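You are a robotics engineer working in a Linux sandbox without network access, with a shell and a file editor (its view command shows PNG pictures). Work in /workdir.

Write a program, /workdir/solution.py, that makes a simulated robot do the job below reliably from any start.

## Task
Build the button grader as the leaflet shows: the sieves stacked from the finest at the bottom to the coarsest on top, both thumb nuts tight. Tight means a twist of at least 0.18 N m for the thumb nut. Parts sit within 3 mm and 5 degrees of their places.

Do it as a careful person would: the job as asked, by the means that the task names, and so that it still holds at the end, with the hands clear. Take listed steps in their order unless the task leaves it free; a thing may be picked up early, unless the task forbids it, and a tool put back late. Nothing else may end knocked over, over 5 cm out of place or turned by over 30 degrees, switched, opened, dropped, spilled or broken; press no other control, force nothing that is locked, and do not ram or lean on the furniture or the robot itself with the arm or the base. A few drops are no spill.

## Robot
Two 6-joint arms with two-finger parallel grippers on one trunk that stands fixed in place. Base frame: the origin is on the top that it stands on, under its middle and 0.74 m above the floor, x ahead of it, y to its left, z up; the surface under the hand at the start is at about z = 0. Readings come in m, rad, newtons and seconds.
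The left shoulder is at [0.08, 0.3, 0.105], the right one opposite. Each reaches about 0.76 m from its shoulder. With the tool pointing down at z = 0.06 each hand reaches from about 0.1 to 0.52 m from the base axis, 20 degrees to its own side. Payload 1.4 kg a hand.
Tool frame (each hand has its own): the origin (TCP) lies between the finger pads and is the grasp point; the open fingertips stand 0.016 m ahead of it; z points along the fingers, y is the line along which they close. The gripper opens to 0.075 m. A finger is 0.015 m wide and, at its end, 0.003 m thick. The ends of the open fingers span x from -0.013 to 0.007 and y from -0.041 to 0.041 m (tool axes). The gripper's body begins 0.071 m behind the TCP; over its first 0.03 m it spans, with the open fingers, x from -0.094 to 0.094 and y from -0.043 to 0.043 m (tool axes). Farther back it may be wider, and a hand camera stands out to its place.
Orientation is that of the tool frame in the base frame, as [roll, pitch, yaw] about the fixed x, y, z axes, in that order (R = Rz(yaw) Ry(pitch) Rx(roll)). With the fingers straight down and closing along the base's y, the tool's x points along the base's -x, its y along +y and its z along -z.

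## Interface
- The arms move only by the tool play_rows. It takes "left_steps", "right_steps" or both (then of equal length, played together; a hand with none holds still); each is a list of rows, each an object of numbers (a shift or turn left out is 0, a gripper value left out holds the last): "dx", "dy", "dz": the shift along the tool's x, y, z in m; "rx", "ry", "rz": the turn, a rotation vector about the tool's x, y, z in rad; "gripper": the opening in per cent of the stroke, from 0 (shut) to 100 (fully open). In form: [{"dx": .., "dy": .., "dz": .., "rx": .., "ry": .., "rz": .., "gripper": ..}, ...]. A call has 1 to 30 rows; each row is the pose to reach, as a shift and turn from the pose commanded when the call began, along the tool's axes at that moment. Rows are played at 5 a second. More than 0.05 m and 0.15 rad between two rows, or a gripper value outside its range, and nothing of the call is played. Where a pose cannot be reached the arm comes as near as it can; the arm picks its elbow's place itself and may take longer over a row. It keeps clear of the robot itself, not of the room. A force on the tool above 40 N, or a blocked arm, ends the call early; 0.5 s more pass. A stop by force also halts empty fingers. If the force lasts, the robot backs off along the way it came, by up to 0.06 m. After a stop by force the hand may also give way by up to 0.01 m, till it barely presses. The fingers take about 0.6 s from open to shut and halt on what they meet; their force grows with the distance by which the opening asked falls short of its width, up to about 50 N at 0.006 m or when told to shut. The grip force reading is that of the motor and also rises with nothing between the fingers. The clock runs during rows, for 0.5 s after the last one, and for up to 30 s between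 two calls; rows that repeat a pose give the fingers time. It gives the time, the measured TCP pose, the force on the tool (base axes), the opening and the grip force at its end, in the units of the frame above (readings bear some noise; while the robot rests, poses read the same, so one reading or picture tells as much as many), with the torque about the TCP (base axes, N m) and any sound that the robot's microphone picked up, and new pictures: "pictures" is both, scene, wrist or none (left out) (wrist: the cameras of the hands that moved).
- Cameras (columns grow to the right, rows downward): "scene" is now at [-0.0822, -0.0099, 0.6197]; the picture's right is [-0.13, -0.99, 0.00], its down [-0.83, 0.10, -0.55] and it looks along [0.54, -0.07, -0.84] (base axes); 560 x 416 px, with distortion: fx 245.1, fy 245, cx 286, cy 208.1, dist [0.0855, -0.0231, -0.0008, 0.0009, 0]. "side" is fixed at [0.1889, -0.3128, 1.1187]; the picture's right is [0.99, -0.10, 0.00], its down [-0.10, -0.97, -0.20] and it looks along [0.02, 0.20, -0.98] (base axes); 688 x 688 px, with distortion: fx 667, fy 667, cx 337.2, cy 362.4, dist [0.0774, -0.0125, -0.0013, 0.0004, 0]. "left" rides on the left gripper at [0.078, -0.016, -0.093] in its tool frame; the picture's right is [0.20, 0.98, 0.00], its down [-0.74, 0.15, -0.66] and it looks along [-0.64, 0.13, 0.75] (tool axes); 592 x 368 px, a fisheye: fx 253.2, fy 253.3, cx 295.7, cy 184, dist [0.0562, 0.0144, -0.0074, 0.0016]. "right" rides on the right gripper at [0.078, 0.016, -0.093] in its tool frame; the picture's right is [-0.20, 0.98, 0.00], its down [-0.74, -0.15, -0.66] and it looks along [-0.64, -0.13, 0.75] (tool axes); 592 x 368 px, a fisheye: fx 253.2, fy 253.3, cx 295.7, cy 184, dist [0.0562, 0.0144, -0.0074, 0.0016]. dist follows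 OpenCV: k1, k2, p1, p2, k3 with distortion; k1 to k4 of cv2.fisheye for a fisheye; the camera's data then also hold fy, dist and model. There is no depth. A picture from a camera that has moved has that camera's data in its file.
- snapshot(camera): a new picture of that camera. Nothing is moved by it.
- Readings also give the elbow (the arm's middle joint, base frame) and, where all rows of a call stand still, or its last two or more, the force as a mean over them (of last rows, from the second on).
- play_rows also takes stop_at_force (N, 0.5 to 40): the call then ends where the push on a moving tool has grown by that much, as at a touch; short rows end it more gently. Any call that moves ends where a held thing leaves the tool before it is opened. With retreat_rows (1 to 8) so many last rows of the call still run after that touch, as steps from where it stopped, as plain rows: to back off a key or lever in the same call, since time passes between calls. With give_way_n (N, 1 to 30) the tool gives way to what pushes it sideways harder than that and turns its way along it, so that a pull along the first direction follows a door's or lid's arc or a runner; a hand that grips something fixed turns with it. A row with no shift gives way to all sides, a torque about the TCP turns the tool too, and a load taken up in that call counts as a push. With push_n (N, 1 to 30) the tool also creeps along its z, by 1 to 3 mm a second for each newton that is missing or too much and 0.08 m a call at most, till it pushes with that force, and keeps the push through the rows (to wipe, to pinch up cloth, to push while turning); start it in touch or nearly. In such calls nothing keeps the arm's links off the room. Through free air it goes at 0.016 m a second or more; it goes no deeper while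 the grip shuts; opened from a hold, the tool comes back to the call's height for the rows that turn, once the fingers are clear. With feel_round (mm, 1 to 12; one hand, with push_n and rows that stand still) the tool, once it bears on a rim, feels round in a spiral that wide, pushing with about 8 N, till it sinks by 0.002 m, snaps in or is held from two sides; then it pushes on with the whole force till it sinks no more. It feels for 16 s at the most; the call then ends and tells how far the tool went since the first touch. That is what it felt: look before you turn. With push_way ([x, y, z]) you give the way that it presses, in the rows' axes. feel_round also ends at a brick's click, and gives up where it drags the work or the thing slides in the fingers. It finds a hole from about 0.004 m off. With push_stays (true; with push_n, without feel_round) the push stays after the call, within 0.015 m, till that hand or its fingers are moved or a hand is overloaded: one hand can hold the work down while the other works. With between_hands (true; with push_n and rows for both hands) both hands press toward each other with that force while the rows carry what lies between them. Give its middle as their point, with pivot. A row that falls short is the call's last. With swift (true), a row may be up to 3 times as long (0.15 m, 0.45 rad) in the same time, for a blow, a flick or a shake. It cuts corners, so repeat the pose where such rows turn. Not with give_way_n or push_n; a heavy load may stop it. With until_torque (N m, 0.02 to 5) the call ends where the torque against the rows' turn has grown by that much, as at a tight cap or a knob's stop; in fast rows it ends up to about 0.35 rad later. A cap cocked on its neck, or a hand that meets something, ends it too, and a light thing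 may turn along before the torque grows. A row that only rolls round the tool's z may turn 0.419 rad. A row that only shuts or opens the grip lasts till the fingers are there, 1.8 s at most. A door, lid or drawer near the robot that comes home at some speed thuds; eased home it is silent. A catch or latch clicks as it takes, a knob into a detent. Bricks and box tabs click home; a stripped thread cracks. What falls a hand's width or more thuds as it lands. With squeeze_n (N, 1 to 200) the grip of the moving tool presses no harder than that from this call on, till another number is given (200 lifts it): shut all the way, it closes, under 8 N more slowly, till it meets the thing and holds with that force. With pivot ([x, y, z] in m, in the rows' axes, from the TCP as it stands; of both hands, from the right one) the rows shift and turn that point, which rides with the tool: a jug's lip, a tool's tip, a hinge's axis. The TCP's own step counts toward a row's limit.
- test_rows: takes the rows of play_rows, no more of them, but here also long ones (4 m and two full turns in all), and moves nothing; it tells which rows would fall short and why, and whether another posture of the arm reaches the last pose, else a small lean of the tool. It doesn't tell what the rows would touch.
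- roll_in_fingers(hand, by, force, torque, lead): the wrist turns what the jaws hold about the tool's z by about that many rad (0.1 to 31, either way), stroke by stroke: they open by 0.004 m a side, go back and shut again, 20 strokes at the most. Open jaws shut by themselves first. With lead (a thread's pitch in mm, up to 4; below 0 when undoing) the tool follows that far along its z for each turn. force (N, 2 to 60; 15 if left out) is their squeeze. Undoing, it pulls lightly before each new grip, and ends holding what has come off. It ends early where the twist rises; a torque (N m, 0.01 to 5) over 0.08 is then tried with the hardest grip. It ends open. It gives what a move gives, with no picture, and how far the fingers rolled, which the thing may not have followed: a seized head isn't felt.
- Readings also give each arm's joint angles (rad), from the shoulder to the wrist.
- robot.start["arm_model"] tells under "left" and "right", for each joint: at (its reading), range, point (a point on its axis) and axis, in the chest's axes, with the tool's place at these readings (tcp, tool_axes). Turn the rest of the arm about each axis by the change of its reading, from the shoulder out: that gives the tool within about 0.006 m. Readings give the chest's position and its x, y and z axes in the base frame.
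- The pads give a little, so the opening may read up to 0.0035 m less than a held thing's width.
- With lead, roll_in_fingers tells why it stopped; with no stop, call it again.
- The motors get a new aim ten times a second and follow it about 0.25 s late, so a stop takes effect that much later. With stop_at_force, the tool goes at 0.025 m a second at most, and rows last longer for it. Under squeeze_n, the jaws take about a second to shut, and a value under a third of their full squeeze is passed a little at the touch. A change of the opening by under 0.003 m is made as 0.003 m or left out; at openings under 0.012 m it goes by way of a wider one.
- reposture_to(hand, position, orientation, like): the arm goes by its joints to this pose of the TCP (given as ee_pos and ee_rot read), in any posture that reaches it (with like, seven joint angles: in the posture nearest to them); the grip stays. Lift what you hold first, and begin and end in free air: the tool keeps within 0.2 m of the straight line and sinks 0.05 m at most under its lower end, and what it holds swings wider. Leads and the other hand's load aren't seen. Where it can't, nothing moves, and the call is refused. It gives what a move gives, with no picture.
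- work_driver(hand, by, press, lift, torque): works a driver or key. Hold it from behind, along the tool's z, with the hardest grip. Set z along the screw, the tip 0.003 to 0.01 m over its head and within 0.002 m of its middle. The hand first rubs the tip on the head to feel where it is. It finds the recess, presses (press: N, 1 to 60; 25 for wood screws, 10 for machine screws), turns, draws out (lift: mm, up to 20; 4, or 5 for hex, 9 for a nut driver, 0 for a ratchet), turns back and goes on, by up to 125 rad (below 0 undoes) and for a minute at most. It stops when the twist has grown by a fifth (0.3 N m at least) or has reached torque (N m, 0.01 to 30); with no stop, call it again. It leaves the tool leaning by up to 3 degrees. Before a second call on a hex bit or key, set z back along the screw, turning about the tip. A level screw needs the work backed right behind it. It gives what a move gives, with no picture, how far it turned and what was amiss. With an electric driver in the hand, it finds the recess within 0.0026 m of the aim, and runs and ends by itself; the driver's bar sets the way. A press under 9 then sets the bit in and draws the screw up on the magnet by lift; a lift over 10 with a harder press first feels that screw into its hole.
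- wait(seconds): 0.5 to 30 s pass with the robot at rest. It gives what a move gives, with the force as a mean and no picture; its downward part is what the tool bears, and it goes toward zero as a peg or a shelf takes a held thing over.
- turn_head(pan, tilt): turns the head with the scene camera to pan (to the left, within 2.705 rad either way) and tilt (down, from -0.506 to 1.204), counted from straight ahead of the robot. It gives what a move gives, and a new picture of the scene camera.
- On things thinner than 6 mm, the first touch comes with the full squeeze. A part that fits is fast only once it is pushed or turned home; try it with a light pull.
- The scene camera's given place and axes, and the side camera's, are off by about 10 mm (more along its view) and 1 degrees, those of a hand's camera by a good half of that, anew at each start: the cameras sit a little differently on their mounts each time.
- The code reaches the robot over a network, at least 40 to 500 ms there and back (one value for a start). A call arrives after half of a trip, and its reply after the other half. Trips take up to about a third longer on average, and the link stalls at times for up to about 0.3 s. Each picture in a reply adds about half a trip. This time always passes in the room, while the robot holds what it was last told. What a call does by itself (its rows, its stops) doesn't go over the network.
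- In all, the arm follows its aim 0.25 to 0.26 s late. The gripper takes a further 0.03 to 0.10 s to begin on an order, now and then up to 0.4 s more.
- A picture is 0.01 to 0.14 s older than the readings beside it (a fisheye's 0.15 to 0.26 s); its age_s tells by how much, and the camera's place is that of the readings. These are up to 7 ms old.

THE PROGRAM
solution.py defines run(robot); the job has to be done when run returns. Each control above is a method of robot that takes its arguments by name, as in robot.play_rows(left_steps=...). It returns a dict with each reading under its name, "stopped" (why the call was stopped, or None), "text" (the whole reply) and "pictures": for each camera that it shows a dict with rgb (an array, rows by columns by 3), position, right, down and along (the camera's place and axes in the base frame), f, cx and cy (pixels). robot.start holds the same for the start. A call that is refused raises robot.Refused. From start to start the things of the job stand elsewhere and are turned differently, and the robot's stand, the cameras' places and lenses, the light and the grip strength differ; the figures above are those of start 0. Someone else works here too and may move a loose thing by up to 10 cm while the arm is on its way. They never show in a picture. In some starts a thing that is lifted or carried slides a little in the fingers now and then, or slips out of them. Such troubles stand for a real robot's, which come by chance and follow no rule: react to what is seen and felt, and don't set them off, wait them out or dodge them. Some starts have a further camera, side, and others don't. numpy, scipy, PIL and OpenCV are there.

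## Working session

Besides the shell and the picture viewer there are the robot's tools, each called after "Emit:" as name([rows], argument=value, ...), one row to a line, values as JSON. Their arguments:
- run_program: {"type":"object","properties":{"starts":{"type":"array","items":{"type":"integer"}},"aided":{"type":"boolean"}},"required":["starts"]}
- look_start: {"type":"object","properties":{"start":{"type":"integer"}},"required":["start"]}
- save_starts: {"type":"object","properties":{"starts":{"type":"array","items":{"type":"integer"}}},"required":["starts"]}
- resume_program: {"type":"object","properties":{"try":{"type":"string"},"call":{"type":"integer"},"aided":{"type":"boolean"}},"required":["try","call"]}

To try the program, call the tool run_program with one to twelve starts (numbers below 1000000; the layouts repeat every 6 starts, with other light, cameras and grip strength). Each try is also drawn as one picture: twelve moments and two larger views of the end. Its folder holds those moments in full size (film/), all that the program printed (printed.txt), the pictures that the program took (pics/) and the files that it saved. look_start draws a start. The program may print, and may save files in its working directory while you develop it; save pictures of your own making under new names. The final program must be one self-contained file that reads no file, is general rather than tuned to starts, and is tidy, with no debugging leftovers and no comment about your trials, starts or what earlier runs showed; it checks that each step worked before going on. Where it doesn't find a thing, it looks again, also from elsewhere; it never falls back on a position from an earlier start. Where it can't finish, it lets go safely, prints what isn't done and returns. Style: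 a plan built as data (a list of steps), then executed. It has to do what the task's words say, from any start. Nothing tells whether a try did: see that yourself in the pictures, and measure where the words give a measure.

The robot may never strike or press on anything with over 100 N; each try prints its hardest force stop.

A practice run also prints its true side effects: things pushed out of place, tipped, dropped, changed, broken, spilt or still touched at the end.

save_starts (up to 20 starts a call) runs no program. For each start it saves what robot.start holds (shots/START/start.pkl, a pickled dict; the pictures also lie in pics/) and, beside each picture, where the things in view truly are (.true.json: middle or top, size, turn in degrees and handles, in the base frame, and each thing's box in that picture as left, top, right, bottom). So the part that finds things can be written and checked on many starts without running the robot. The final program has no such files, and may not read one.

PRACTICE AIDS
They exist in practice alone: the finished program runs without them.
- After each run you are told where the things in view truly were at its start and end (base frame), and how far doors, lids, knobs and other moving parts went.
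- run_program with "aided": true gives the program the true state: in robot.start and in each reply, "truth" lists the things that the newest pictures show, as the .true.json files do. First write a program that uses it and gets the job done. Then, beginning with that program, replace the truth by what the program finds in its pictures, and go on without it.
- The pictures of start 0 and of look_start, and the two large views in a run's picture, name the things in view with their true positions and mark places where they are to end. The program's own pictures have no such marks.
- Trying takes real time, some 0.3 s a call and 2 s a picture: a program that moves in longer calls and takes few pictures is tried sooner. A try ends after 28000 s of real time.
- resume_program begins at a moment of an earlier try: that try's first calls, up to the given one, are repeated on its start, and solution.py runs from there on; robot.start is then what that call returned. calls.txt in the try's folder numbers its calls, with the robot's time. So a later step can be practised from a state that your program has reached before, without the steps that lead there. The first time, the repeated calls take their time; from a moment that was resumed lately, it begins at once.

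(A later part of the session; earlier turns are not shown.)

Emit:
run_program(starts=[36,37,38,39,40,41,42,43,44,45,46,47])

```text
start 36: the program ran to its end; ended at 2159 s after 1087 calls; force stops 0; side effects: none; picture: runs/032_start36/film.png
truly, at the start (base frame, m): grader base middle [0.27, -0.057, 0.118], turned -90.0 degrees; catch pan middle [0.182, -0.241, 0.013], turned -84.0 degrees; sieve middle [0.368, 0.26, 0.015], turned -117.0 degrees; sieve middle [0.212, -0.414, 0.015], turned -89.0 degrees; sieve middle [0.233, 0.13, 0.015], turned -99.0 degrees; sieve middle [0.381, -0.248, 0.015], turned -93.0 degrees; sieve middle [0.214, 0.289, 0.015], turned -74.0 degrees; sieve middle [0.368, 0.13, 0.015], turned -72.0 degrees; grader lid middle [0.383, -0.391, 0.014], turned -82.0 degrees; clamp bar middle [0.41, -0.058, 0.007], turned -95.0 degrees; rubber washer middle [0.391, 0.391, 0.005], turned -82.0 degrees; rubber washer middle [0.48, -0.417, 0.005], turned -75.0 degrees; thumb nut middle [0.273, 0.393, 0.009], turned -114.0 degrees; thumb nut middle [0.231, -0.505, 0.009], turned -110.0 degrees; leaflet middle [0.569, 0.242, 0.133], turned -88.0 degrees
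truly, at the end (base frame, m): grader base middle [0.268, -0.056, 0.118], turned -91.0 degrees; catch pan middle [0.267, -0.055, 0.022], turned -27.0 degrees; sieve middle [0.267, -0.055, 0.044], turned -159.0 degrees; sieve middle [0.267, -0.054, 0.068], turned 14.0 degrees; sieve middle [0.267, -0.054, 0.092], turned -113.0 degrees; sieve middle [0.267, -0.054, 0.116], turned -15.0 degrees; sieve middle [0.267, -0.054, 0.14], turned -147.0 degrees; sieve middle [0.268, -0.054, 0.164], turned -115.0 degrees; grader lid middle [0.268, -0.054, 0.187], turned -24.0 degrees; clamp bar middle [0.267, -0.056, 0.21], turned -91.0 degrees; rubber washer middle [0.268, 0.03, 0.221], turned 175.0 degrees; rubber washer middle [0.267, -0.141, 0.221], turned 18.0 degrees; thumb nut middle [0.268, 0.03, 0.235], turned 155.0 degrees; thumb nut middle [0.267, -0.142, 0.235], turned -19.0 degrees; leaflet middle [0.569, 0.242, 0.133], turned -88.0 degrees
truly, parts that move: light switch rocker turns from -7 (shut) to 7 (open) degrees: 7 at the start, 7 to 7 on the way, 7 at the end
Trying to stack the blue sieve: the blue is no longer where it was.
Trying to tighten the left nut: the fingers missed the left nut.
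Trying to tighten the left nut: the fingers missed the left nut.
Trying to tighten the left nut: the fingers missed the left nut.
The grader is built.

start 37: the program ran to its end; ended at 1850 s after 950 calls; force stops 0; side effects: none; picture: runs/032_start37/film.png
truly, at the start (base frame, m): grader base middle [0.246, -0.065, 0.118], turned -96.0 degrees; catch pan middle [0.212, -0.249, 0.013], turned -85.0 degrees; sieve middle [0.369, 0.258, 0.015], turned -111.0 degrees; sieve middle [0.223, -0.397, 0.015], turned -115.0 degrees; sieve middle [0.206, 0.129, 0.015], turned -90.0 degrees; sieve middle [0.407, -0.262, 0.015], turned -88.0 degrees; sieve middle [0.216, 0.269, 0.015], turned -89.0 degrees; sieve middle [0.368, 0.13, 0.015], turned -72.0 degrees; grader lid middle [0.366, -0.397, 0.014], turned -89.0 degrees; clamp bar middle [0.409, -0.083, 0.007], turned -96.0 degrees; rubber washer middle [0.369, 0.392, 0.005], turned -63.0 degrees; rubber washer middle [0.317, -0.476, 0.005], turned -95.0 degrees; thumb nut middle [0.28, 0.367, 0.009], turned -84.0 degrees; thumb nut middle [0.195, -0.517, 0.009], turned -121.0 degrees; leaflet middle [0.554, 0.213, 0.133], turned -90.0 degrees
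truly, at the end (base frame, m): grader base middle [0.246, -0.065, 0.118], turned -95.0 degrees; catch pan middle [0.245, -0.065, 0.022], turned -44.0 degrees; sieve middle [0.245, -0.065, 0.044], turned -146.0 degrees; sieve middle [0.245, -0.065, 0.068], turned -3.0 degrees; sieve middle [0.245, -0.065, 0.092], turned -110.0 degrees; sieve middle [0.245, -0.065, 0.116], turned -53.0 degrees; sieve middle [0.245, -0.065, 0.14], turned -156.0 degrees; sieve middle [0.245, -0.066, 0.164], turned -92.0 degrees; grader lid middle [0.245, -0.065, 0.187], turned -22.0 degrees; clamp bar middle [0.246, -0.065, 0.21], turned -95.0 degrees; rubber washer middle [0.253, 0.021, 0.221], turned -156.0 degrees; rubber washer middle [0.238, -0.151, 0.221], turned -6.0 degrees; thumb nut middle [0.254, 0.021, 0.235], turned -149.0 degrees; thumb nut middle [0.238, -0.15, 0.235], turned -3.0 degrees; leaflet middle [0.554, 0.213, 0.133], turned -90.0 degrees
truly, parts that move: light switch rocker turns from -7 (shut) to 7 (open) degrees: 7 at the start, 7 to 7 on the way, 7 at the end
The grader is built.

start 38: the program ran to its end; ended at 1705 s after 903 calls; force stops 0; side effects: none; picture: runs/032_start38/film.png
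truly, at the start (base frame, m): grader base middle [0.281, -0.058, 0.118], turned -89.0 degrees; catch pan middle [0.191, -0.259, 0.013], turned -67.0 degrees; sieve middle [0.368, 0.26, 0.015], turned -117.0 degrees; sieve middle [0.21, -0.407, 0.015], turned -95.0 degrees; sieve middle [0.217, 0.121, 0.015], turned -95.0 degrees; sieve middle [0.413, -0.253, 0.015], turned -77.0 degrees; sieve middle [0.18, 0.249, 0.015], turned -80.0 degrees; sieve middle [0.368, 0.13, 0.015], turned -72.0 degrees; grader lid middle [0.394, -0.392, 0.014], turned -94.0 degrees; clamp bar middle [0.446, -0.055, 0.007], turned -77.0 degrees; rubber washer middle [0.346, 0.388, 0.005], turned -84.0 degrees; rubber washer middle [0.492, -0.457, 0.005], turned -102.0 degrees; thumb nut middle [0.248, 0.367, 0.009], turned -75.0 degrees; thumb nut middle [0.304, -0.5, 0.009], turned -120.0 degrees; leaflet middle [0.576, 0.311, 0.133], turned -90.0 degrees
truly, at the end (base frame, m): grader base middle [0.28, -0.058, 0.118], turned -89.0 degrees; catch pan middle [0.28, -0.057, 0.022], turned -10.0 degrees; sieve middle [0.279, -0.057, 0.044], turned -160.0 degrees; sieve middle [0.279, -0.057, 0.068], turned 8.0 degrees; sieve middle [0.279, -0.057, 0.092], turned -109.0 degrees; sieve middle [0.279, -0.058, 0.116], turned -18.0 degrees; sieve middle [0.28, -0.057, 0.14], turned -140.0 degrees; sieve middle [0.28, -0.057, 0.164], turned -100.0 degrees; grader lid middle [0.28, -0.057, 0.187], turned -33.0 degrees; clamp bar middle [0.279, -0.058, 0.209], turned -89.0 degrees; rubber washer middle [0.278, 0.028, 0.221], turned -178.0 degrees; rubber washer middle [0.281, -0.144, 0.221], turned -15.0 degrees; thumb nut middle [0.279, 0.028, 0.235], turned -166.0 degrees; thumb nut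 middle [0.281, -0.144, 0.235], turned -33.0 degrees; leaflet middle [0.576, 0.311, 0.133], turned -90.0 degrees
truly, parts that move: light switch rocker turns from -7 (shut) to 7 (open) degrees: 7 at the start, 7 to 7 on the way, 7 at the end
Trying to stack the blue sieve: the blue is no longer where it was.
The grader is built.

start 39: the program ran to its end; ended at 1630 s after 894 calls; force stops 0; side effects: none; picture: runs/032_start39/film.png
truly, at the start (base frame, m): grader base middle [0.235, -0.069, 0.118], turned -93.0 degrees; catch pan middle [0.207, -0.255, 0.013], turned -96.0 degrees; sieve middle [0.368, 0.26, 0.015], turned -117.0 degrees; sieve middle [0.21, -0.388, 0.015], turned -101.0 degrees; sieve middle [0.233, 0.13, 0.015], turned -99.0 degrees; sieve middle [0.505, -0.119, 0.015], turned -107.0 degrees; sieve middle [0.219, 0.296, 0.015], turned -76.0 degrees; sieve middle [0.373, 0.131, 0.015], turned -76.0 degrees; grader lid middle [0.37, -0.364, 0.014], turned -63.0 degrees; clamp bar middle [0.383, -0.15, 0.007], turned -91.0 degrees; rubber washer middle [0.383, 0.36, 0.005], turned -91.0 degrees; rubber washer middle [0.523, -0.388, 0.005], turned -124.0 degrees; thumb nut middle [0.326, 0.399, 0.009], turned -83.0 degrees; thumb nut middle [0.2, -0.483, 0.009], turned -76.0 degrees; leaflet middle [0.556, 0.263, 0.133], turned -90.0 degrees
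truly, at the end (base frame, m): grader base middle [0.234, -0.069, 0.118], turned -94.0 degrees; catch pan middle [0.234, -0.069, 0.022], turned -56.0 degrees; sieve middle [0.233, -0.069, 0.044], turned -163.0 degrees; sieve middle [0.232, -0.07, 0.068], turned -2.0 degrees; sieve middle [0.232, -0.07, 0.092], turned -103.0 degrees; sieve middle [0.233, -0.069, 0.116], turned -86.0 degrees; sieve middle [0.234, -0.069, 0.14], turned -155.0 degrees; sieve middle [0.234, -0.069, 0.164], turned -108.0 degrees; grader lid middle [0.234, -0.069, 0.187], turned 5.0 degrees; clamp bar middle [0.234, -0.069, 0.209], turned -94.0 degrees; rubber washer middle [0.24, 0.017, 0.221], turned -176.0 degrees; rubber washer middle [0.229, -0.155, 0.221], turned -35.0 degrees; thumb nut middle [0.24, 0.016, 0.235], turned -149.0 degrees; thumb nut middle [0.229, -0.155, 0.235], turned 54.0 degrees; leaflet middle [0.556, 0.263, 0.133], turned -90.0 degrees
truly, parts that move: light switch rocker turns from -7 (shut) to 7 (open) degrees: 7 at the start, 7 to 7 on the way, 7 at the end
The grader is built.

start 40: the program ran to its end; ended at 1752 s after 934 calls; force stops 0; side effects: none; picture: runs/032_start40/film.png
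truly, at the start (base frame, m): grader base middle [0.327, 0.084, 0.118], turned -82.0 degrees; catch pan middle [0.145, 0.019, 0.013], turned -97.0 degrees; sieve middle [0.418, 0.41, 0.015], turned -117.0 degrees; sieve middle [0.171, -0.245, 0.015], turned -90.0 degrees; sieve middle [0.281, 0.279, 0.015], turned -88.0 degrees; sieve middle [0.49, -0.094, 0.015], turned -74.0 degrees; sieve middle [0.199, 0.406, 0.015], turned -82.0 degrees; sieve middle [0.418, 0.28, 0.015], turned -72.0 degrees; grader lid middle [0.427, -0.231, 0.014], turned -98.0 degrees; clamp bar middle [0.453, 0.088, 0.007], turned -92.0 degrees; rubber washer middle [0.361, 0.558, 0.005], turned -116.0 degrees; rubber washer middle [0.325, -0.284, 0.005], turned -111.0 degrees; thumb nut middle [0.263, 0.511, 0.009], turned -121.0 degrees; thumb nut middle [0.245, -0.355, 0.009], turned -121.0 degrees; leaflet middle [0.615, 0.366, 0.133], turned -94.0 degrees
truly, at the end (base frame, m): grader base middle [0.328, 0.085, 0.118], turned -83.0 degrees; catch pan middle [0.327, 0.085, 0.022], turned -70.0 degrees; sieve middle [0.327, 0.084, 0.044], turned 149.0 degrees; sieve middle [0.327, 0.084, 0.068], turned -23.0 degrees; sieve middle [0.326, 0.085, 0.092], turned -79.0 degrees; sieve middle [0.327, 0.085, 0.116], turned -38.0 degrees; sieve middle [0.327, 0.085, 0.14], turned -177.0 degrees; sieve middle [0.327, 0.086, 0.164], turned -107.0 degrees; grader lid middle [0.328, 0.086, 0.187], turned -44.0 degrees; clamp bar middle [0.327, 0.085, 0.209], turned -83.0 degrees; rubber washer middle [0.317, 0.17, 0.221], turned 119.0 degrees; rubber washer middle [0.338, 0.0, 0.221], turned -18.0 degrees; thumb nut middle [0.317, 0.17, 0.235], turned -171.0 degrees; thumb nut middle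 [0.338, -0.001, 0.235], turned -27.0 degrees; leaflet middle [0.615, 0.366, 0.133], turned -94.0 degrees
truly, parts that move: light switch rocker turns from -7 (shut) to 7 (open) degrees: 7 at the start, 7 to 7 on the way, 7 at the end
Trying to put the bar over the studs: the bar is no longer where it was.
The grader is built.

start 41: the program ran to its end; ended at 1714 s after 913 calls; force stops 0; side effects: none; picture: runs/032_start41/film.png
truly, at the start (base frame, m): grader base middle [0.282, -0.072, 0.118], turned -91.0 degrees; catch pan middle [0.248, -0.253, 0.013], turned -96.0 degrees; sieve middle [0.368, 0.26, 0.015], turned -117.0 degrees; sieve middle [0.212, -0.4, 0.015], turned -100.0 degrees; sieve middle [0.228, 0.121, 0.015], turned -87.0 degrees; sieve middle [0.426, -0.24, 0.015], turned -75.0 degrees; sieve middle [0.224, 0.295, 0.015], turned -91.0 degrees; sieve middle [0.368, 0.13, 0.015], turned -72.0 degrees; grader lid middle [0.398, -0.384, 0.014], turned -72.0 degrees; clamp bar middle [0.398, -0.06, 0.007], turned -90.0 degrees; rubber washer middle [0.345, 0.406, 0.005], turned -60.0 degrees; rubber washer middle [0.394, -0.494, 0.005], turned -129.0 degrees; thumb nut middle [0.28, 0.383, 0.009], turned -71.0 degrees; thumb nut middle [0.315, -0.502, 0.009], turned -75.0 degrees; leaflet middle [0.548, 0.197, 0.133], turned -90.0 degrees
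truly, at the end (base frame, m): grader base middle [0.281, -0.072, 0.118], turned -91.0 degrees; catch pan middle [0.281, -0.072, 0.022], turned -116.0 degrees; sieve middle [0.281, -0.072, 0.044], turned -148.0 degrees; sieve middle [0.28, -0.072, 0.068], turned -2.0 degrees; sieve middle [0.281, -0.073, 0.092], turned -88.0 degrees; sieve middle [0.281, -0.073, 0.116], turned -48.0 degrees; sieve middle [0.282, -0.073, 0.14], turned -168.0 degrees; sieve middle [0.282, -0.072, 0.164], turned -100.0 degrees; grader lid middle [0.282, -0.072, 0.187], turned -15.0 degrees; clamp bar middle [0.281, -0.073, 0.209], turned -91.0 degrees; rubber washer middle [0.282, 0.014, 0.221], turned -152.0 degrees; rubber washer middle [0.281, -0.159, 0.221], turned -44.0 degrees; thumb nut middle [0.283, 0.014, 0.235], turned -132.0 degrees; thumb nut middle [0.28, -0.158, 0.235], turned 11.0 degrees; leaflet middle [0.548, 0.197, 0.133], turned -90.0 degrees
truly, parts that move: light switch rocker turns from -7 (shut) to 7 (open) degrees: 7 at the start, 7 to 7 on the way, 7 at the end
The grader is built.

start 42: the program ran to its end; ended at 1752 s after 858 calls; force stops 0; side effects: none; picture: runs/032_start42/film.png
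truly, at the start (base frame, m): grader base middle [0.27, -0.057, 0.118], turned -90.0 degrees; catch pan middle [0.182, -0.241, 0.013], turned -84.0 degrees; sieve middle [0.368, 0.26, 0.015], turned -117.0 degrees; sieve middle [0.212, -0.414, 0.015], turned -89.0 degrees; sieve middle [0.233, 0.13, 0.015], turned -99.0 degrees; sieve middle [0.381, -0.248, 0.015], turned -93.0 degrees; sieve middle [0.214, 0.289, 0.015], turned -74.0 degrees; sieve middle [0.368, 0.13, 0.015], turned -72.0 degrees; grader lid middle [0.383, -0.391, 0.014], turned -82.0 degrees; clamp bar middle [0.41, -0.058, 0.007], turned -95.0 degrees; rubber washer middle [0.391, 0.391, 0.005], turned -82.0 degrees; rubber washer middle [0.48, -0.417, 0.005], turned -75.0 degrees; thumb nut middle [0.273, 0.393, 0.009], turned -114.0 degrees; thumb nut middle [0.231, -0.505, 0.009], turned -110.0 degrees; leaflet middle [0.569, 0.242, 0.133], turned -88.0 degrees
truly, at the end (base frame, m): grader base middle [0.268, -0.057, 0.118], turned -89.0 degrees; catch pan middle [0.268, -0.056, 0.022], turned -27.0 degrees; sieve middle [0.268, -0.056, 0.044], turned -159.0 degrees; sieve middle [0.268, -0.056, 0.068], turned 16.0 degrees; sieve middle [0.267, -0.056, 0.092], turned -111.0 degrees; sieve middle [0.268, -0.056, 0.116], turned -47.0 degrees; sieve middle [0.268, -0.056, 0.14], turned -148.0 degrees; sieve middle [0.268, -0.056, 0.164], turned -99.0 degrees; grader lid middle [0.268, -0.056, 0.187], turned -22.0 degrees; clamp bar middle [0.269, -0.057, 0.21], turned -88.0 degrees; rubber washer middle [0.266, 0.029, 0.221], turned -174.0 degrees; rubber washer middle [0.271, -0.142, 0.221], turned 23.0 degrees; thumb nut middle [0.267, 0.029, 0.235], turned 155.0 degrees; thumb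 nut middle [0.27, -0.143, 0.235], turned -21.0 degrees; leaflet middle [0.569, 0.242, 0.133], turned -88.0 degrees
truly, parts that move: light switch rocker turns from -7 (shut) to 7 (open) degrees: 7 at the start, 7 to 7 on the way, 7 at the end
The grader is built.

start 43: the program ran to its end; ended at 1647 s after 874 calls; force stops 0; side effects: none; picture: runs/032_start43/film.png
truly, at the start (base frame, m): grader base middle [0.246, -0.065, 0.118], turned -96.0 degrees; catch pan middle [0.212, -0.249, 0.013], turned -85.0 degrees; sieve middle [0.369, 0.258, 0.015], turned -111.0 degrees; sieve middle [0.223, -0.397, 0.015], turned -115.0 degrees; sieve middle [0.206, 0.129, 0.015], turned -90.0 degrees; sieve middle [0.407, -0.262, 0.015], turned -88.0 degrees; sieve middle [0.216, 0.269, 0.015], turned -89.0 degrees; sieve middle [0.368, 0.13, 0.015], turned -72.0 degrees; grader lid middle [0.366, -0.397, 0.014], turned -89.0 degrees; clamp bar middle [0.409, -0.083, 0.007], turned -96.0 degrees; rubber washer middle [0.369, 0.392, 0.005], turned -63.0 degrees; rubber washer middle [0.317, -0.476, 0.005], turned -95.0 degrees; thumb nut middle [0.28, 0.367, 0.009], turned -84.0 degrees; thumb nut middle [0.195, -0.517, 0.009], turned -121.0 degrees; leaflet middle [0.554, 0.213, 0.133], turned -90.0 degrees
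truly, at the end (base frame, m): grader base middle [0.246, -0.065, 0.118], turned -96.0 degrees; catch pan middle [0.246, -0.064, 0.022], turned -46.0 degrees; sieve middle [0.245, -0.064, 0.044], turned -147.0 degrees; sieve middle [0.245, -0.064, 0.068], turned -3.0 degrees; sieve middle [0.244, -0.064, 0.092], turned -110.0 degrees; sieve middle [0.244, -0.064, 0.116], turned -53.0 degrees; sieve middle [0.245, -0.064, 0.14], turned -155.0 degrees; sieve middle [0.245, -0.064, 0.164], turned -93.0 degrees; grader lid middle [0.246, -0.064, 0.187], turned -23.0 degrees; clamp bar middle [0.245, -0.065, 0.209], turned -96.0 degrees; rubber washer middle [0.255, 0.02, 0.221], turned -156.0 degrees; rubber washer middle [0.237, -0.15, 0.221], turned -7.0 degrees; thumb nut middle [0.256, 0.021, 0.235], turned -153.0 degrees; thumb nut middle [0.237, -0.15, 0.235], turned -6.0 degrees; leaflet middle [0.554, 0.213, 0.133], turned -90.0 degrees
truly, parts that move: light switch rocker turns from -7 (shut) to 7 (open) degrees: 7 at the start, 7 to 7 on the way, 7 at the end
The grader is built.

start 44: the program ran to its end; ended at 1840 s after 888 calls; force stops 0; side effects: none; picture: runs/032_start44/film.png
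truly, at the start (base frame, m): grader base middle [0.281, -0.058, 0.118], turned -89.0 degrees; catch pan middle [0.191, -0.259, 0.013], turned -67.0 degrees; sieve middle [0.368, 0.26, 0.015], turned -117.0 degrees; sieve middle [0.21, -0.407, 0.015], turned -95.0 degrees; sieve middle [0.217, 0.121, 0.015], turned -95.0 degrees; sieve middle [0.413, -0.253, 0.015], turned -77.0 degrees; sieve middle [0.18, 0.249, 0.015], turned -80.0 degrees; sieve middle [0.368, 0.13, 0.015], turned -72.0 degrees; grader lid middle [0.394, -0.392, 0.014], turned -94.0 degrees; clamp bar middle [0.446, -0.055, 0.007], turned -77.0 degrees; rubber washer middle [0.346, 0.388, 0.005], turned -84.0 degrees; rubber washer middle [0.492, -0.457, 0.005], turned -102.0 degrees; thumb nut middle [0.248, 0.367, 0.009], turned -75.0 degrees; thumb nut middle [0.304, -0.5, 0.009], turned -120.0 degrees; leaflet middle [0.576, 0.311, 0.133], turned -90.0 degrees
truly, at the end (base frame, m): grader base middle [0.28, -0.057, 0.118], turned -88.0 degrees; catch pan middle [0.279, -0.057, 0.022], turned -9.0 degrees; sieve middle [0.28, -0.057, 0.044], turned -144.0 degrees; sieve middle [0.28, -0.056, 0.068], turned 22.0 degrees; sieve middle [0.28, -0.056, 0.092], turned -108.0 degrees; sieve middle [0.28, -0.056, 0.116], turned -33.0 degrees; sieve middle [0.28, -0.056, 0.14], turned -154.0 degrees; sieve middle [0.28, -0.057, 0.164], turned -121.0 degrees; grader lid middle [0.279, -0.057, 0.187], turned -34.0 degrees; clamp bar middle [0.28, -0.057, 0.209], turned -88.0 degrees; rubber washer middle [0.277, 0.028, 0.221], turned 178.0 degrees; rubber washer middle [0.283, -0.143, 0.221], turned -26.0 degrees; thumb nut middle [0.277, 0.028, 0.235], turned -171.0 degrees; thumb nut middle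 [0.282, -0.143, 0.235], turned -27.0 degrees; leaflet middle [0.576, 0.311, 0.133], turned -90.0 degrees
truly, parts that move: light switch rocker turns from -7 (shut) to 7 (open) degrees: 7 at the start, 7 to 7 on the way, 7 at the end
The grader is built.

start 45: the program ran to its end; ended at 1828 s after 981 calls; force stops 0; side effects: none; picture: runs/032_start45/film.png
truly, at the start (base frame, m): grader base middle [0.235, -0.069, 0.118], turned -93.0 degrees; catch pan middle [0.207, -0.255, 0.013], turned -96.0 degrees; sieve middle [0.368, 0.26, 0.015], turned -117.0 degrees; sieve middle [0.21, -0.388, 0.015], turned -101.0 degrees; sieve middle [0.233, 0.13, 0.015], turned -99.0 degrees; sieve middle [0.505, -0.119, 0.015], turned -107.0 degrees; sieve middle [0.219, 0.296, 0.015], turned -76.0 degrees; sieve middle [0.373, 0.131, 0.015], turned -76.0 degrees; grader lid middle [0.37, -0.364, 0.014], turned -63.0 degrees; clamp bar middle [0.383, -0.15, 0.007], turned -91.0 degrees; rubber washer middle [0.383, 0.36, 0.005], turned -91.0 degrees; rubber washer middle [0.523, -0.388, 0.005], turned -124.0 degrees; thumb nut middle [0.326, 0.399, 0.009], turned -83.0 degrees; thumb nut middle [0.2, -0.483, 0.009], turned -76.0 degrees; leaflet middle [0.556, 0.263, 0.133], turned -90.0 degrees
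truly, at the end (base frame, m): grader base middle [0.235, -0.069, 0.118], turned -93.0 degrees; catch pan middle [0.235, -0.068, 0.022], turned -56.0 degrees; sieve middle [0.234, -0.068, 0.044], turned -164.0 degrees; sieve middle [0.234, -0.068, 0.068], turned -3.0 degrees; sieve middle [0.234, -0.069, 0.092], turned -100.0 degrees; sieve middle [0.233, -0.069, 0.116], turned -83.0 degrees; sieve middle [0.234, -0.069, 0.14], turned -155.0 degrees; sieve middle [0.234, -0.069, 0.164], turned -108.0 degrees; grader lid middle [0.235, -0.068, 0.187], turned 4.0 degrees; clamp bar middle [0.235, -0.069, 0.21], turned -93.0 degrees; rubber washer middle [0.241, 0.017, 0.221], turned -143.0 degrees; rubber washer middle [0.231, -0.155, 0.221], turned -32.0 degrees; thumb nut middle [0.24, 0.017, 0.235], turned -149.0 degrees; thumb nut middle [0.23, -0.155, 0.235], turned 54.0 degrees; leaflet middle [0.556, 0.263, 0.133], turned -90.0 degrees
truly, parts that move: light switch rocker turns from -7 (shut) to 7 (open) degrees: 7 at the start, 7 to 7 on the way, 7 at the end
Trying to put the lid on: the lid is no longer seen in the fingers.
Trying to put the bar over the studs: the right arm was stopped: stopped in row 5 (right hand): the held thing left the tool; the commanded pose is now the measured one.
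The grader is built.

start 46: the program ran to its end; ended at 1055 s after 644 calls; force stops 0; side effects: none; picture: runs/032_start46/film.png
truly, at the start (base frame, m): grader base middle [0.327, 0.084, 0.118], turned -82.0 degrees; catch pan middle [0.145, 0.019, 0.013], turned -97.0 degrees; sieve middle [0.418, 0.41, 0.015], turned -117.0 degrees; sieve middle [0.171, -0.245, 0.015], turned -90.0 degrees; sieve middle [0.281, 0.279, 0.015], turned -88.0 degrees; sieve middle [0.49, -0.094, 0.015], turned -74.0 degrees; sieve middle [0.199, 0.406, 0.015], turned -82.0 degrees; sieve middle [0.418, 0.28, 0.015], turned -72.0 degrees; grader lid middle [0.427, -0.231, 0.014], turned -98.0 degrees; clamp bar middle [0.453, 0.088, 0.007], turned -92.0 degrees; rubber washer middle [0.361, 0.558, 0.005], turned -116.0 degrees; rubber washer middle [0.325, -0.284, 0.005], turned -111.0 degrees; thumb nut middle [0.263, 0.511, 0.009], turned -121.0 degrees; thumb nut middle [0.245, -0.355, 0.009], turned -121.0 degrees; leaflet middle [0.615, 0.366, 0.133], turned -94.0 degrees
truly, at the end (base frame, m): grader base middle [0.328, 0.084, 0.118], turned -82.0 degrees; catch pan middle [0.327, 0.084, 0.022], turned -70.0 degrees; sieve middle [0.327, 0.084, 0.044], turned 150.0 degrees; sieve middle [0.326, 0.084, 0.068], turned -41.0 degrees; sieve middle [0.326, 0.084, 0.092], turned -78.0 degrees; sieve middle [0.326, 0.084, 0.116], turned -37.0 degrees; sieve middle [0.326, 0.084, 0.14], turned 169.0 degrees; sieve middle [0.327, 0.084, 0.164], turned -108.0 degrees; grader lid middle [0.327, 0.084, 0.187], turned -59.0 degrees; clamp bar middle [0.328, 0.084, 0.21], turned -82.0 degrees; rubber washer middle [0.316, 0.169, 0.222], turned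 134.0 degrees; rubber washer middle [0.339, -0.001, 0.222], turned -32.0 degrees; thumb nut middle [0.316, 0.169, 0.243], turned 143.0 degrees; thumb nut middle [0.219, 0.113, 0.016], turned -31.0 degrees; leaflet middle [0.615, 0.366, 0.133], turned -94.0 degrees
truly, parts that move: light switch rocker turns from -7 (shut) to 7 (open) degrees: 7 at the start, 7 to 7 on the way, 7 at the end
Trying to stack the green sieve: the green is no longer where it was.
Trying to start the right nut: the right nut does not sit on its thread.
Trying to start the right nut: the right nut is no longer where it was.
Trying to start the right nut: the fingers missed the right nut.
Trying to start the right nut: the right nut is no longer where it was.
Trying to start the right nut: the fingers missed the right nut.
Trying to start the right nut: the right nut is no longer where it was.
Trying to start the right nut: the right nut is no longer where it was.
Not done: start the right nut; tighten the left nut; tighten the right nut; take the hands clear.

start 47: the program ran to its end; ended at 1659 s after 867 calls; force stops 0; side effects: none; picture: runs/032_start47/film.png
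truly, at the start (base frame, m): grader base middle [0.282, -0.072, 0.118], turned -91.0 degrees; catch pan middle [0.248, -0.253, 0.013], turned -96.0 degrees; sieve middle [0.368, 0.26, 0.015], turned -117.0 degrees; sieve middle [0.212, -0.4, 0.015], turned -100.0 degrees; sieve middle [0.228, 0.121, 0.015], turned -87.0 degrees; sieve middle [0.426, -0.24, 0.015], turned -75.0 degrees; sieve middle [0.224, 0.295, 0.015], turned -91.0 degrees; sieve middle [0.368, 0.13, 0.015], turned -72.0 degrees; grader lid middle [0.398, -0.384, 0.014], turned -72.0 degrees; clamp bar middle [0.398, -0.06, 0.007], turned -90.0 degrees; rubber washer middle [0.345, 0.406, 0.005], turned -60.0 degrees; rubber washer middle [0.394, -0.494, 0.005], turned -129.0 degrees; thumb nut middle [0.28, 0.383, 0.009], turned -71.0 degrees; thumb nut middle [0.315, -0.502, 0.009], turned -75.0 degrees; leaflet middle [0.548, 0.197, 0.133], turned -90.0 degrees
truly, at the end (base frame, m): grader base middle [0.281, -0.072, 0.118], turned -90.0 degrees; catch pan middle [0.281, -0.072, 0.022], turned -25.0 degrees; sieve middle [0.28, -0.072, 0.044], turned -146.0 degrees; sieve middle [0.28, -0.072, 0.068], turned 1.0 degrees; sieve middle [0.279, -0.072, 0.092], turned -86.0 degrees; sieve middle [0.28, -0.072, 0.116], turned -48.0 degrees; sieve middle [0.28, -0.072, 0.14], turned -167.0 degrees; sieve middle [0.281, -0.072, 0.164], turned -98.0 degrees; grader lid middle [0.281, -0.072, 0.187], turned -16.0 degrees; clamp bar middle [0.281, -0.072, 0.209], turned -90.0 degrees; rubber washer middle [0.282, 0.014, 0.221], turned -155.0 degrees; rubber washer middle [0.281, -0.158, 0.221], turned -41.0 degrees; thumb nut middle [0.281, 0.014, 0.235], turned -132.0 degrees; thumb nut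 middle [0.281, -0.158, 0.235], turned 10.0 degrees; leaflet middle [0.548, 0.197, 0.133], turned -90.0 degrees
truly, parts that move: light switch rocker turns from -7 (shut) to 7 (open) degrees: 7 at the start, 7 to 7 on the way, 7 at the end
Trying to set the pan into the ring: the pan is no longer where it was.
The grader is built.
```

```bash
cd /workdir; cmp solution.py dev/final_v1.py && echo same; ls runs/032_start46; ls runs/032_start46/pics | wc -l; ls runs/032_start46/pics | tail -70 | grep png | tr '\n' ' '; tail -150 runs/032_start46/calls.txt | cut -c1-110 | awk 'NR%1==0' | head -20
```

```text
same
calls.txt
film
film.png
pics
printed.txt
solution.py
368
573_right.png 576_right.png 582_right.png 586_right.png 589_left.png 592_right.png 593_left.png 597_right.png 598_left.png 602_right.png 603_left.png 607_right.png 608_left.png 614_right.png 617_right.png 621_left.png 625_right.png 627_scene.png 631_left.png 634_left.png 637_left.png 640_left.png 643_left.png 654_left.png 658_left.png 661_left.png 664_left.png 668_right.png 672_left.png 675_left.png 678_left.png 687_left.png 690_left.png 694_right.png 698_left.png 495 777.2 s play_rows
496 778.2 s wait
497 778.3 s snapshot
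498 781.2 s play_rows
499 782.3 s wait
500 782.4 s snapshot
501 783.2 s snapshot
502 785.3 s play_rows
503 786.7 s play_rows
504 787.7 s wait
505 787.8 s snapshot
506 788.5 s snapshot
507 795.5 s play_rows
508 797.0 s play_rows
509 801.8 s play_rows
510 802.9 s wait
511 802.9 s snapshot
512 805.8 s play_rows
513 806.9 s wait
514 807.0 s snapshot
```

View /workdir/runs/032_start46/film.png

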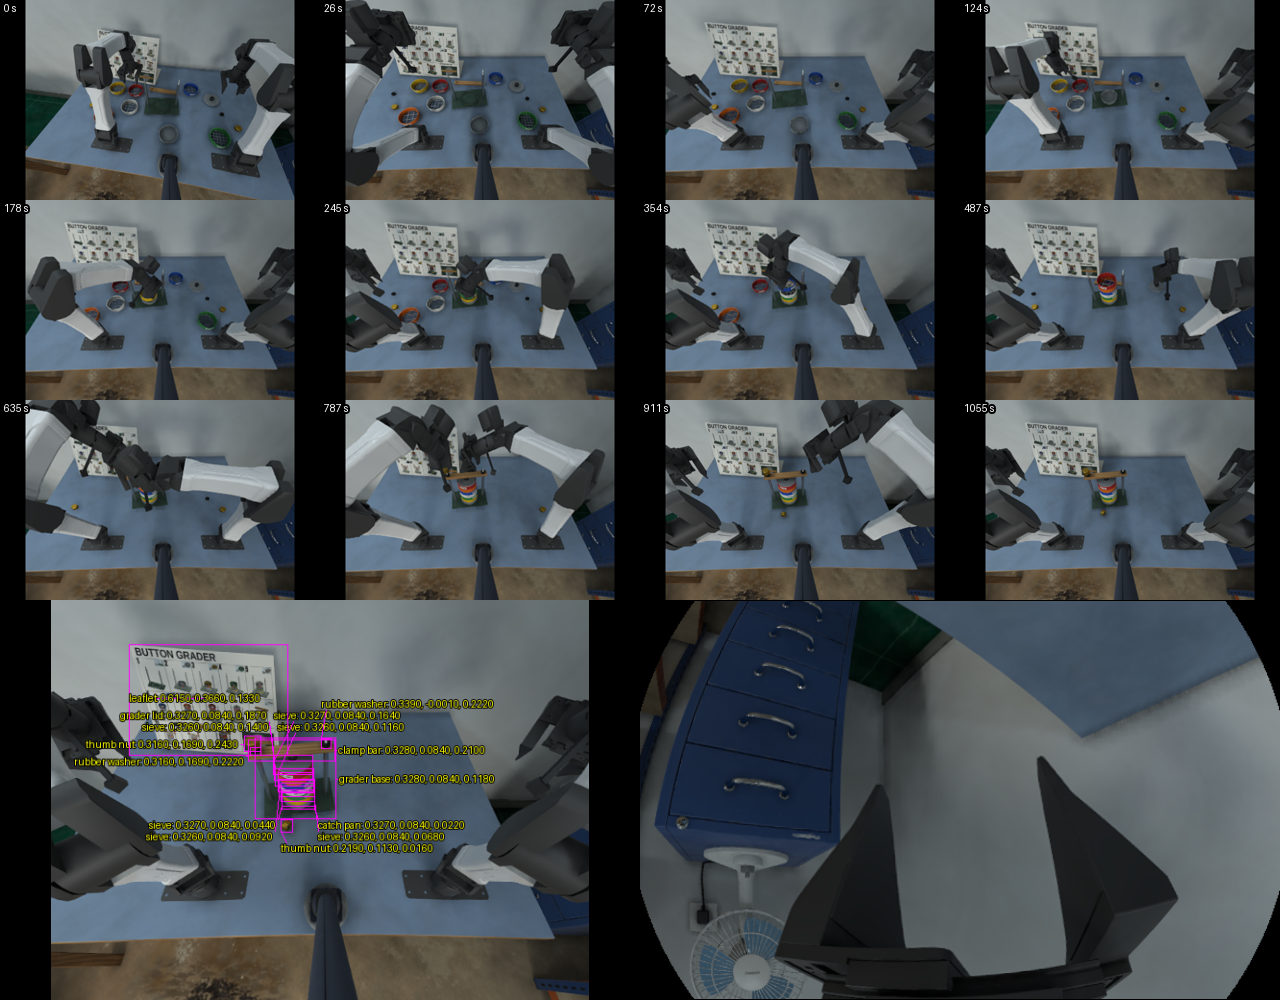

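```bash
cd /workdir && cat > dev/pm.py <<'EOF'
import sys,glob,cv2,numpy as np,json
run=sys.argv[1]; cols=int(sys.argv[2]); ims=[]
for n in sys.argv[3:]:
    f=glob.glob(f'/workdir/runs/{run}/pics/{int(n):03d}_*.png')[0]; im=cv2.imread(f)
    im=cv2.resize(im[20:368,100:500],None,fx=1.25,fy=1.25,interpolation=cv2.INTER_CUBIC)
    im=(255*(im/255.)**0.75).astype(np.uint8)
    cv2.putText(im,f.split('/')[-1][:-4],(5,22),0,0.7,(0,255,255),2); ims.append(im)
while len(ims)%cols: ims.append(0*ims[0])
cv2.imwrite('/workdir/view/m.png',np.vstack([np.hstack(ims[i:i+cols]) for i in range(0,len(ims),cols)]))
EOF
python3 dev/pm.py 032_start46 4 592 593 602 603 607 608 614 617; sed -n 525,590p runs/032_start46/calls.txt | awk '{printf "%s:%s:%s ", $1,$2,substr($4,1,4)}'; cat runs/032_start46/pics/614_right.json | cut -c1-600
```

```text
525:824.7:snap 526:826.3:play 527:828.3:play 528:830.3:play 529:831.3:wait 530:831.4:snap 531:835.7:play 532:839.5:play 533:840.6:wait 534:840.6:snap 535:846.3:play 536:847.4:wait 537:847.4:snap 538:849.9:play 539:850.9:wait 540:851.0:snap 541:852.0:snap 542:854.1:play 543:855.5:play 544:856.6:wait 545:856.6:snap 546:857.6:snap 547:859.8:play 548:861.2:play 549:862.2:wait 550:862.3:snap 551:863.2:snap 552:865.4:play 553:866.8:play 554:867.9:wait 555:867.9:snap 556:868.9:snap 557:874.8:play 558:876.4:play 559:881.2:play 560:882.2:wait 561:882.3:snap 562:885.0:play 563:886.0:wait 564:886.1:snap 565:891.8:play 566:896.4:play 567:897.4:wait 568:897.5:snap 569:903.5:play 570:907.8:play 571:908.9:wait 572:908.9:snap 573:911.3:wait 574:911.4:snap 575:917.8:play 576:923.0:play 577:924.0:wait 578:924.1:snap 579:928.3:play 580:929.5:wait 581:929.6:snap 582:934.9:play 583:936.0:wait 584:936.0:snap 585:938.4:play 586:939.4:wait 587:939.5:snap 588:941.7:play 589:942.8:wait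 590:942.8:snap {"position": [0.2132, -0.0041, 0.2876], "right": [0.0739, 0.9857, 0.1517], "down": [0.2521, -0.1657, 0.9534], "along": [0.9648, -0.0321, -0.2607], "f": 253.2, "cx": 295.7, "cy": 184.0, "fy": 253.3, "dist": [0.0562, 0.0144, -0.0074, 0.0016], "model": "fisheye", "age_s": 0.161}
```

View /workdir/view/m.png

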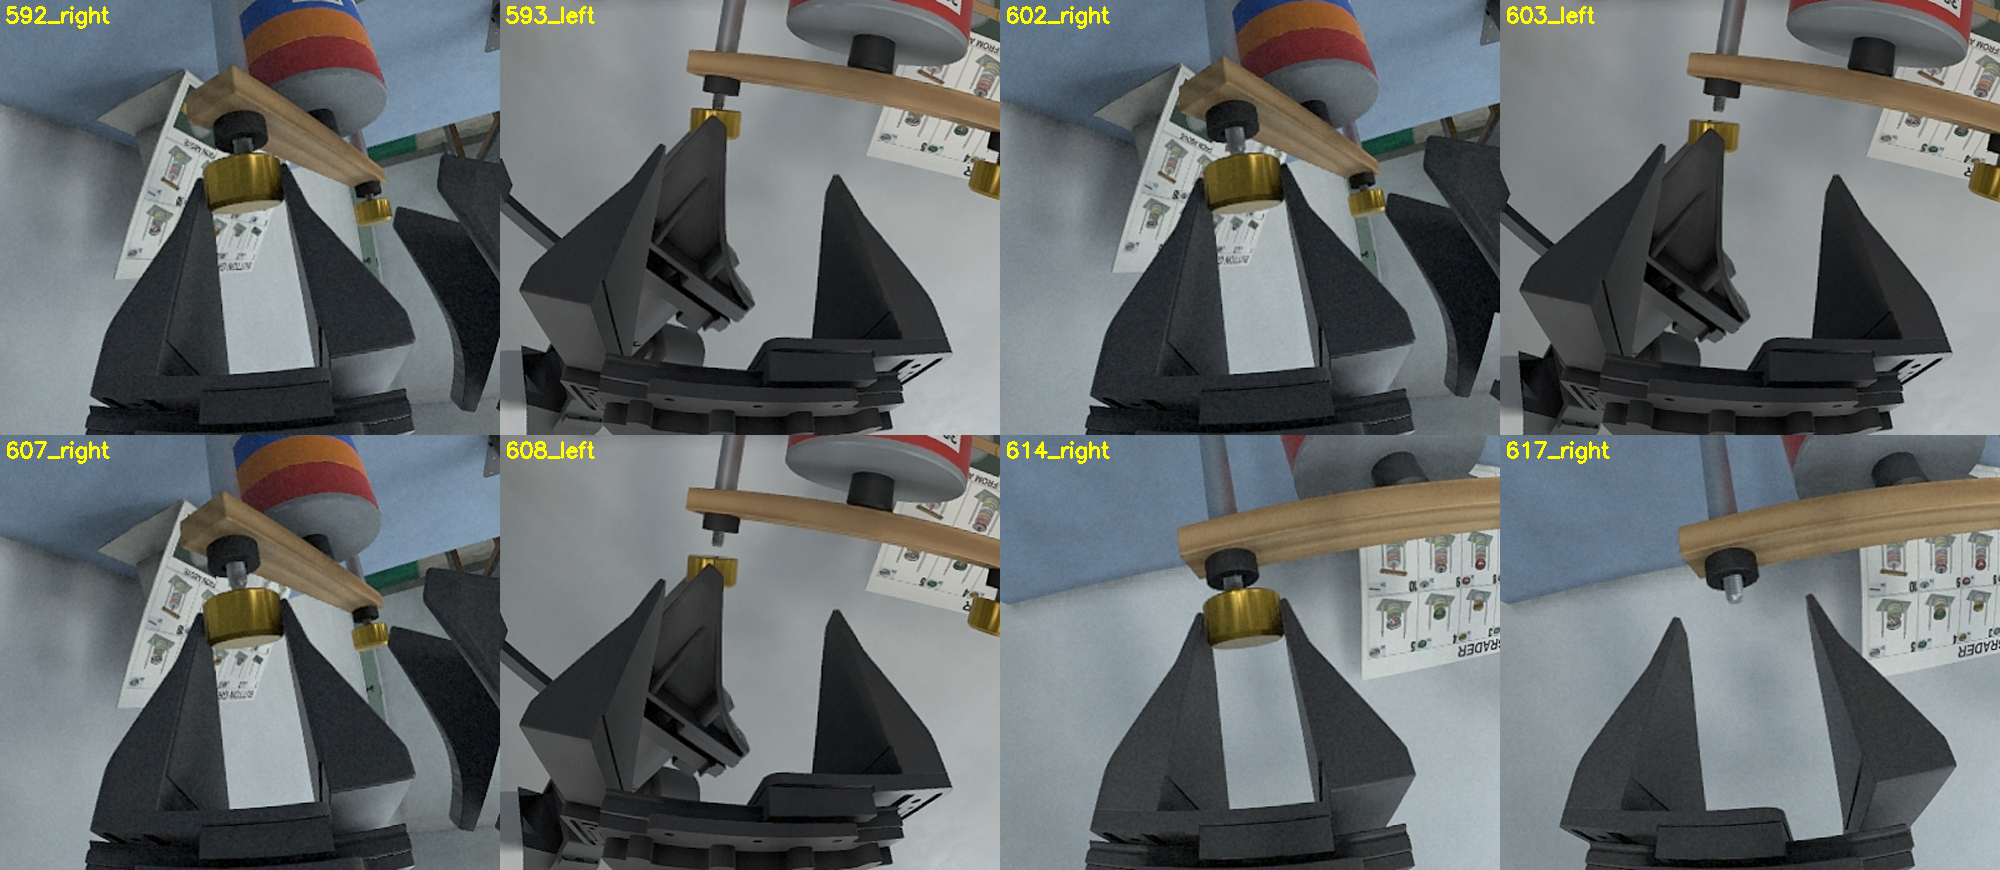

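```bash
cd /workdir && for r in runs/030_start* runs/026_start*; do grep -h -B1 " started " $r/log.txt | grep -v '^--' | sed -E 's/ +/ /g' | awk -v r=${r#runs/} '/look/{sub(/.*\|/,"");e=$0} /started/{print r,$0, "|", e}' | sed -E 's/; base.*//; s/ [0-9]+s\]//' | cut -c1-150; done
```

```text
030_start24 [700 started [ 0.1 1.2 -0.7 0.5 -0.1 -58.1] 0.52 |  left nut [ 1.8 1.9 -1.0] tilt 0.5/0
030_start24 [740 started [ 0.6 -0.5 -1.3 -0.1 0.2 -59.5] 0.35 |  right nut [ 4.4 0.9 -1.7] tilt 0.4/0
030_start25 [578 started [ 0.2 0.6 -1.0 1.5 0.3 -57.2] 1.43 |  left nut [-1.4 -6.1 -1.3] tilt 1.4/0
030_start25 [622 started [ 1.2 -0.7 -1.6 -1.6 0.6 -61.1] 1.63 |  right nut [-3.3 -6.3 -1.7] tilt 1.6/0
030_start26 [946 started [ 0.8 -1.0 -1.1 -1.2 -1.5 -58.7] 1.66 |  left nut [-1.2 -4.5 -1.3] tilt 1.7/0
030_start26 [992 started [ 0.2 -0.7 -1.0 -0.7 0.3 -59.9] 0.75 |  right nut [-3.2 -3.9 -1.0] tilt 0.7/0
030_start27 [541 started [ -0.1 -0.2 -1.0 -1.2 -1.0 -59.3] 1.51 |  left nut [ 6.8 -8.3 -1.4] tilt 1.5/0
030_start27 [588 started [ 0.5 -0.4 -1.5 -0.5 0.2 -60.5] 0.53 |  right nut [ 3.0 -7.3 -1.9] tilt 0.5/0
030_start28 [718 started [ 0.7 0.2 -0.7 0.4 -0.5 -58.4] 0.57 |  left nut [ 3.9 4.0 -1.2] tilt 0.6/0
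030_start28 [765 started [ 1.4 -0.3 -1.9 -0.6 0.8 -60.0] 1.03 |  right nut [ 6.5 2.3 -2.2] tilt 1.0/0
030_start29 [642 started [ -0.1 -1.1 -1.6 0.1 -0.4 -60.1] 0.18 |  left nut [ 5.7 -4.7 -1.9] tilt 0.2/0
030_start29 [685 started [ 0.6 -0.2 -1.5 -1.6 0.5 -59.9] 1.69 |  right nut [ 3.0 -3.4 -1.7] tilt 1.7/0
030_start30 [1256 started [ -0.2 0.2 -0.9 -1.2 -0.6 -59.1] 1.19 |  left nut [ 2.1 0.6 -1.3] tilt 1.2/0
030_start30 [1305 started [ -2.2 2.7 1.6 0.7 0.2 -61.0] 0.76 |  right nut [ 3.3 0.3 -1.7] tilt 0.8/1
030_start30 [1334 started [ 1.1 -0.7 -1.4 -0.6 -1.3 -58.2] 1.25 |  right nut [ 3.7 0.3 -1.7] tilt 1.3/0
030_start31 [556 started [ 0.7 0.4 -1.8 1.2 0.2 -61.1] 1.21 |  left nut [-0.1 -6.5 -2.3] tilt 1.2/0
030_start31 [597 started [ 0.8 -0.5 -1.7 -2.1 0.5 -59.7] 2.06 |  right nut [-3.7 -6.6 -1.8] tilt 2.1/0
030_start32 [839 started [ 0.2 -0.0 -0.4 -0.8 -0.9 -58.7] 0.89 |  left nut [-1.7 -1.5 -0.6] tilt 0.9/0
030_start32 [879 started [ 0.1 0.2 -1.4 -1.5 1.8 -60.2] 2.28 |  right nut [-2.7 -1.2 -1.6] tilt 2.3/0
030_start33 [570 started [ 0.3 0.2 -1.2 1.9 0.3 -57.2] 1.79 |  left nut [ 6.9 -8.0 -1.7] tilt 1.8/0
030_start33 [619 started [ 0.2 -0.1 -0.5 -0.5 -0.3 -59.3] 0.59 |  right nut [ 3.2 -7.3 -0.8] tilt 0.6/0
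030_start34 [761 started [ 0.5 0.3 -1.1 1.8 0.0 -57.3] 1.68 |  left nut [ 4.6 3.0 -1.7] tilt 1.7/0
030_start34 [807 started [ 0.4 -0.2 -1.6 -1.0 1.1 -59.9] 1.48 |  right nut [ 5.9 1.4 -2.0] tilt 1.5/0
030_start35 [612 started [ 0.7 1.5 -0.5 1.6 -0.4 -57.4] 1.58 |  left nut [ 6.9 -1.9 -0.9] tilt 1.6/0
030_start35 [674 started [ 1.0 -0.0 -1.1 -0.3 0.4 -59.8] 0.59 |  right nut [ 4.9 -2.9 -1.3] tilt 0.6/0
026_start12 [581 started [ 0.5 0.4 -1.2 0.3 -0.4 -59.0] 0.52 |  left nut [ 1.6 0.9 -1.4] tilt 0.5/0
026_start12 [627 started [ -0.3 -0.0 -0.5 -1.1 0.1 -61.2] 0.96 |  right nut [ 2.3 0.8 -1.0] tilt 1.0/0
026_start13 [532 started [ 0.7 0.3 -1.2 1.8 -0.1 -58.6] 1.73 |  left nut [-0.3 -6.5 -1.5] tilt 1.7/0
026_start13 [577 started [ 1.9 -0.6 -1.2 -0.8 -1.0 -62.1] 1.15 |  right nut [-2.4 -6.5 -1.3] tilt 1.1/0
026_start14 [562 started [ 0.5 0.6 -0.9 0.6 -0.4 -58.3] 0.69 |  left nut [-1.4 -1.7 -1.2] tilt 0.7/0
026_start14 [619 started [ 1.6 -0.4 -1.6 -1.8 0.7 -60.5] 1.85 |  right nut [-3.4 -3.7 -1.8] tilt 1.9/0
026_start15 [523 started [ -0.2 -0.6 -2.3 1.5 -0.7 -58.4] 1.57 |  left nut [ 6.9 -8.6 -2.6] tilt 1.6/0
026_start15 [569 started [ -0.3 -0.5 -0.5 -0.3 -0.7 -59.5] 0.65 |  right nut [ 1.3 -7.4 -0.7] tilt 0.7/0
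026_start16 [632 started [ 0.9 0.0 -0.9 0.3 -1.9 -57.9] 1.79 |  left nut [ 4.5 2.4 -1.3] tilt 1.8/0
026_start16 [694 started [ 0.2 0.4 -0.8 0.8 -0.1 -59.5] 0.77 |  right nut [ 5.7 2.2 -1.2] tilt 0.8/0
026_start17 [727 started [ 0.0 1.1 -1.4 2.4 0.4 -58.3] 2.33 |  left nut [ 6.2 -2.5 -1.7] tilt 2.3/0
026_start17 [769 started [ -0.4 -0.0 -1.6 -0.8 0.7 -59.5] 1.09 |  right nut [ 3.5 -1.8 -1.8] tilt 1.1/0
026_start18 [649 started [ 0.3 1.1 -0.8 0.6 -0.3 -57.9] 0.65 |  left nut [ 1.7 2.5 -1.1] tilt 0.6/0
026_start18 [688 started [ 0.5 -0.4 -1.1 -2.0 1.5 -60.0] 2.38 |  right nut [ 2.6 1.3 -1.5] tilt 2.4/0
026_start20 [582 started [ 0.4 -0.3 -1.4 0.6 -0.5 -58.3] 0.71 |  left nut [-0.5 -2.3 -1.7] tilt 0.7/0
026_start20 [622 started [ 1.1 -0.9 -1.3 -1.1 0.2 -58.7] 1.08 |  right nut [-3.1 -2.4 -1.5] tilt 1.1/0
026_start21 [572 started [ -0.3 0.1 -2.1 1.3 -0.5 -58.5] 1.32 |  left nut [ 7.5 -8.7 -2.5] tilt 1.3/0
026_start21 [618 started [ 0.1 -0.0 -1.0 0.4 -0.8 -59.7] 0.79 |  right nut [ 2.1 -7.3 -1.3] tilt 0.8/0
026_start22 [553 started [ 0.1 0.7 -0.5 0.3 0.4 -58.0] 0.39 |  left nut [ 3.6 3.6 -1.1] tilt 0.4/0
026_start22 [616 started [ 1.2 -0.9 -2.5 -1.9 1.7 -60.5] 2.47 |  right nut [ 5.9 1.4 -2.9] tilt 2.5/0
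026_start23 [530 started [ 0.9 0.1 -2.0 1.4 -0.7 -58.5] 1.47 |  left nut [ 7.2 -3.5 -2.5] tilt 1.5/0
026_start23 [573 started [ 0.5 0.1 -0.9 -0.3 0.8 -60.2] 0.96 |  right nut [ 4.8 -3.3 -1.2] tilt 1.0/0
```

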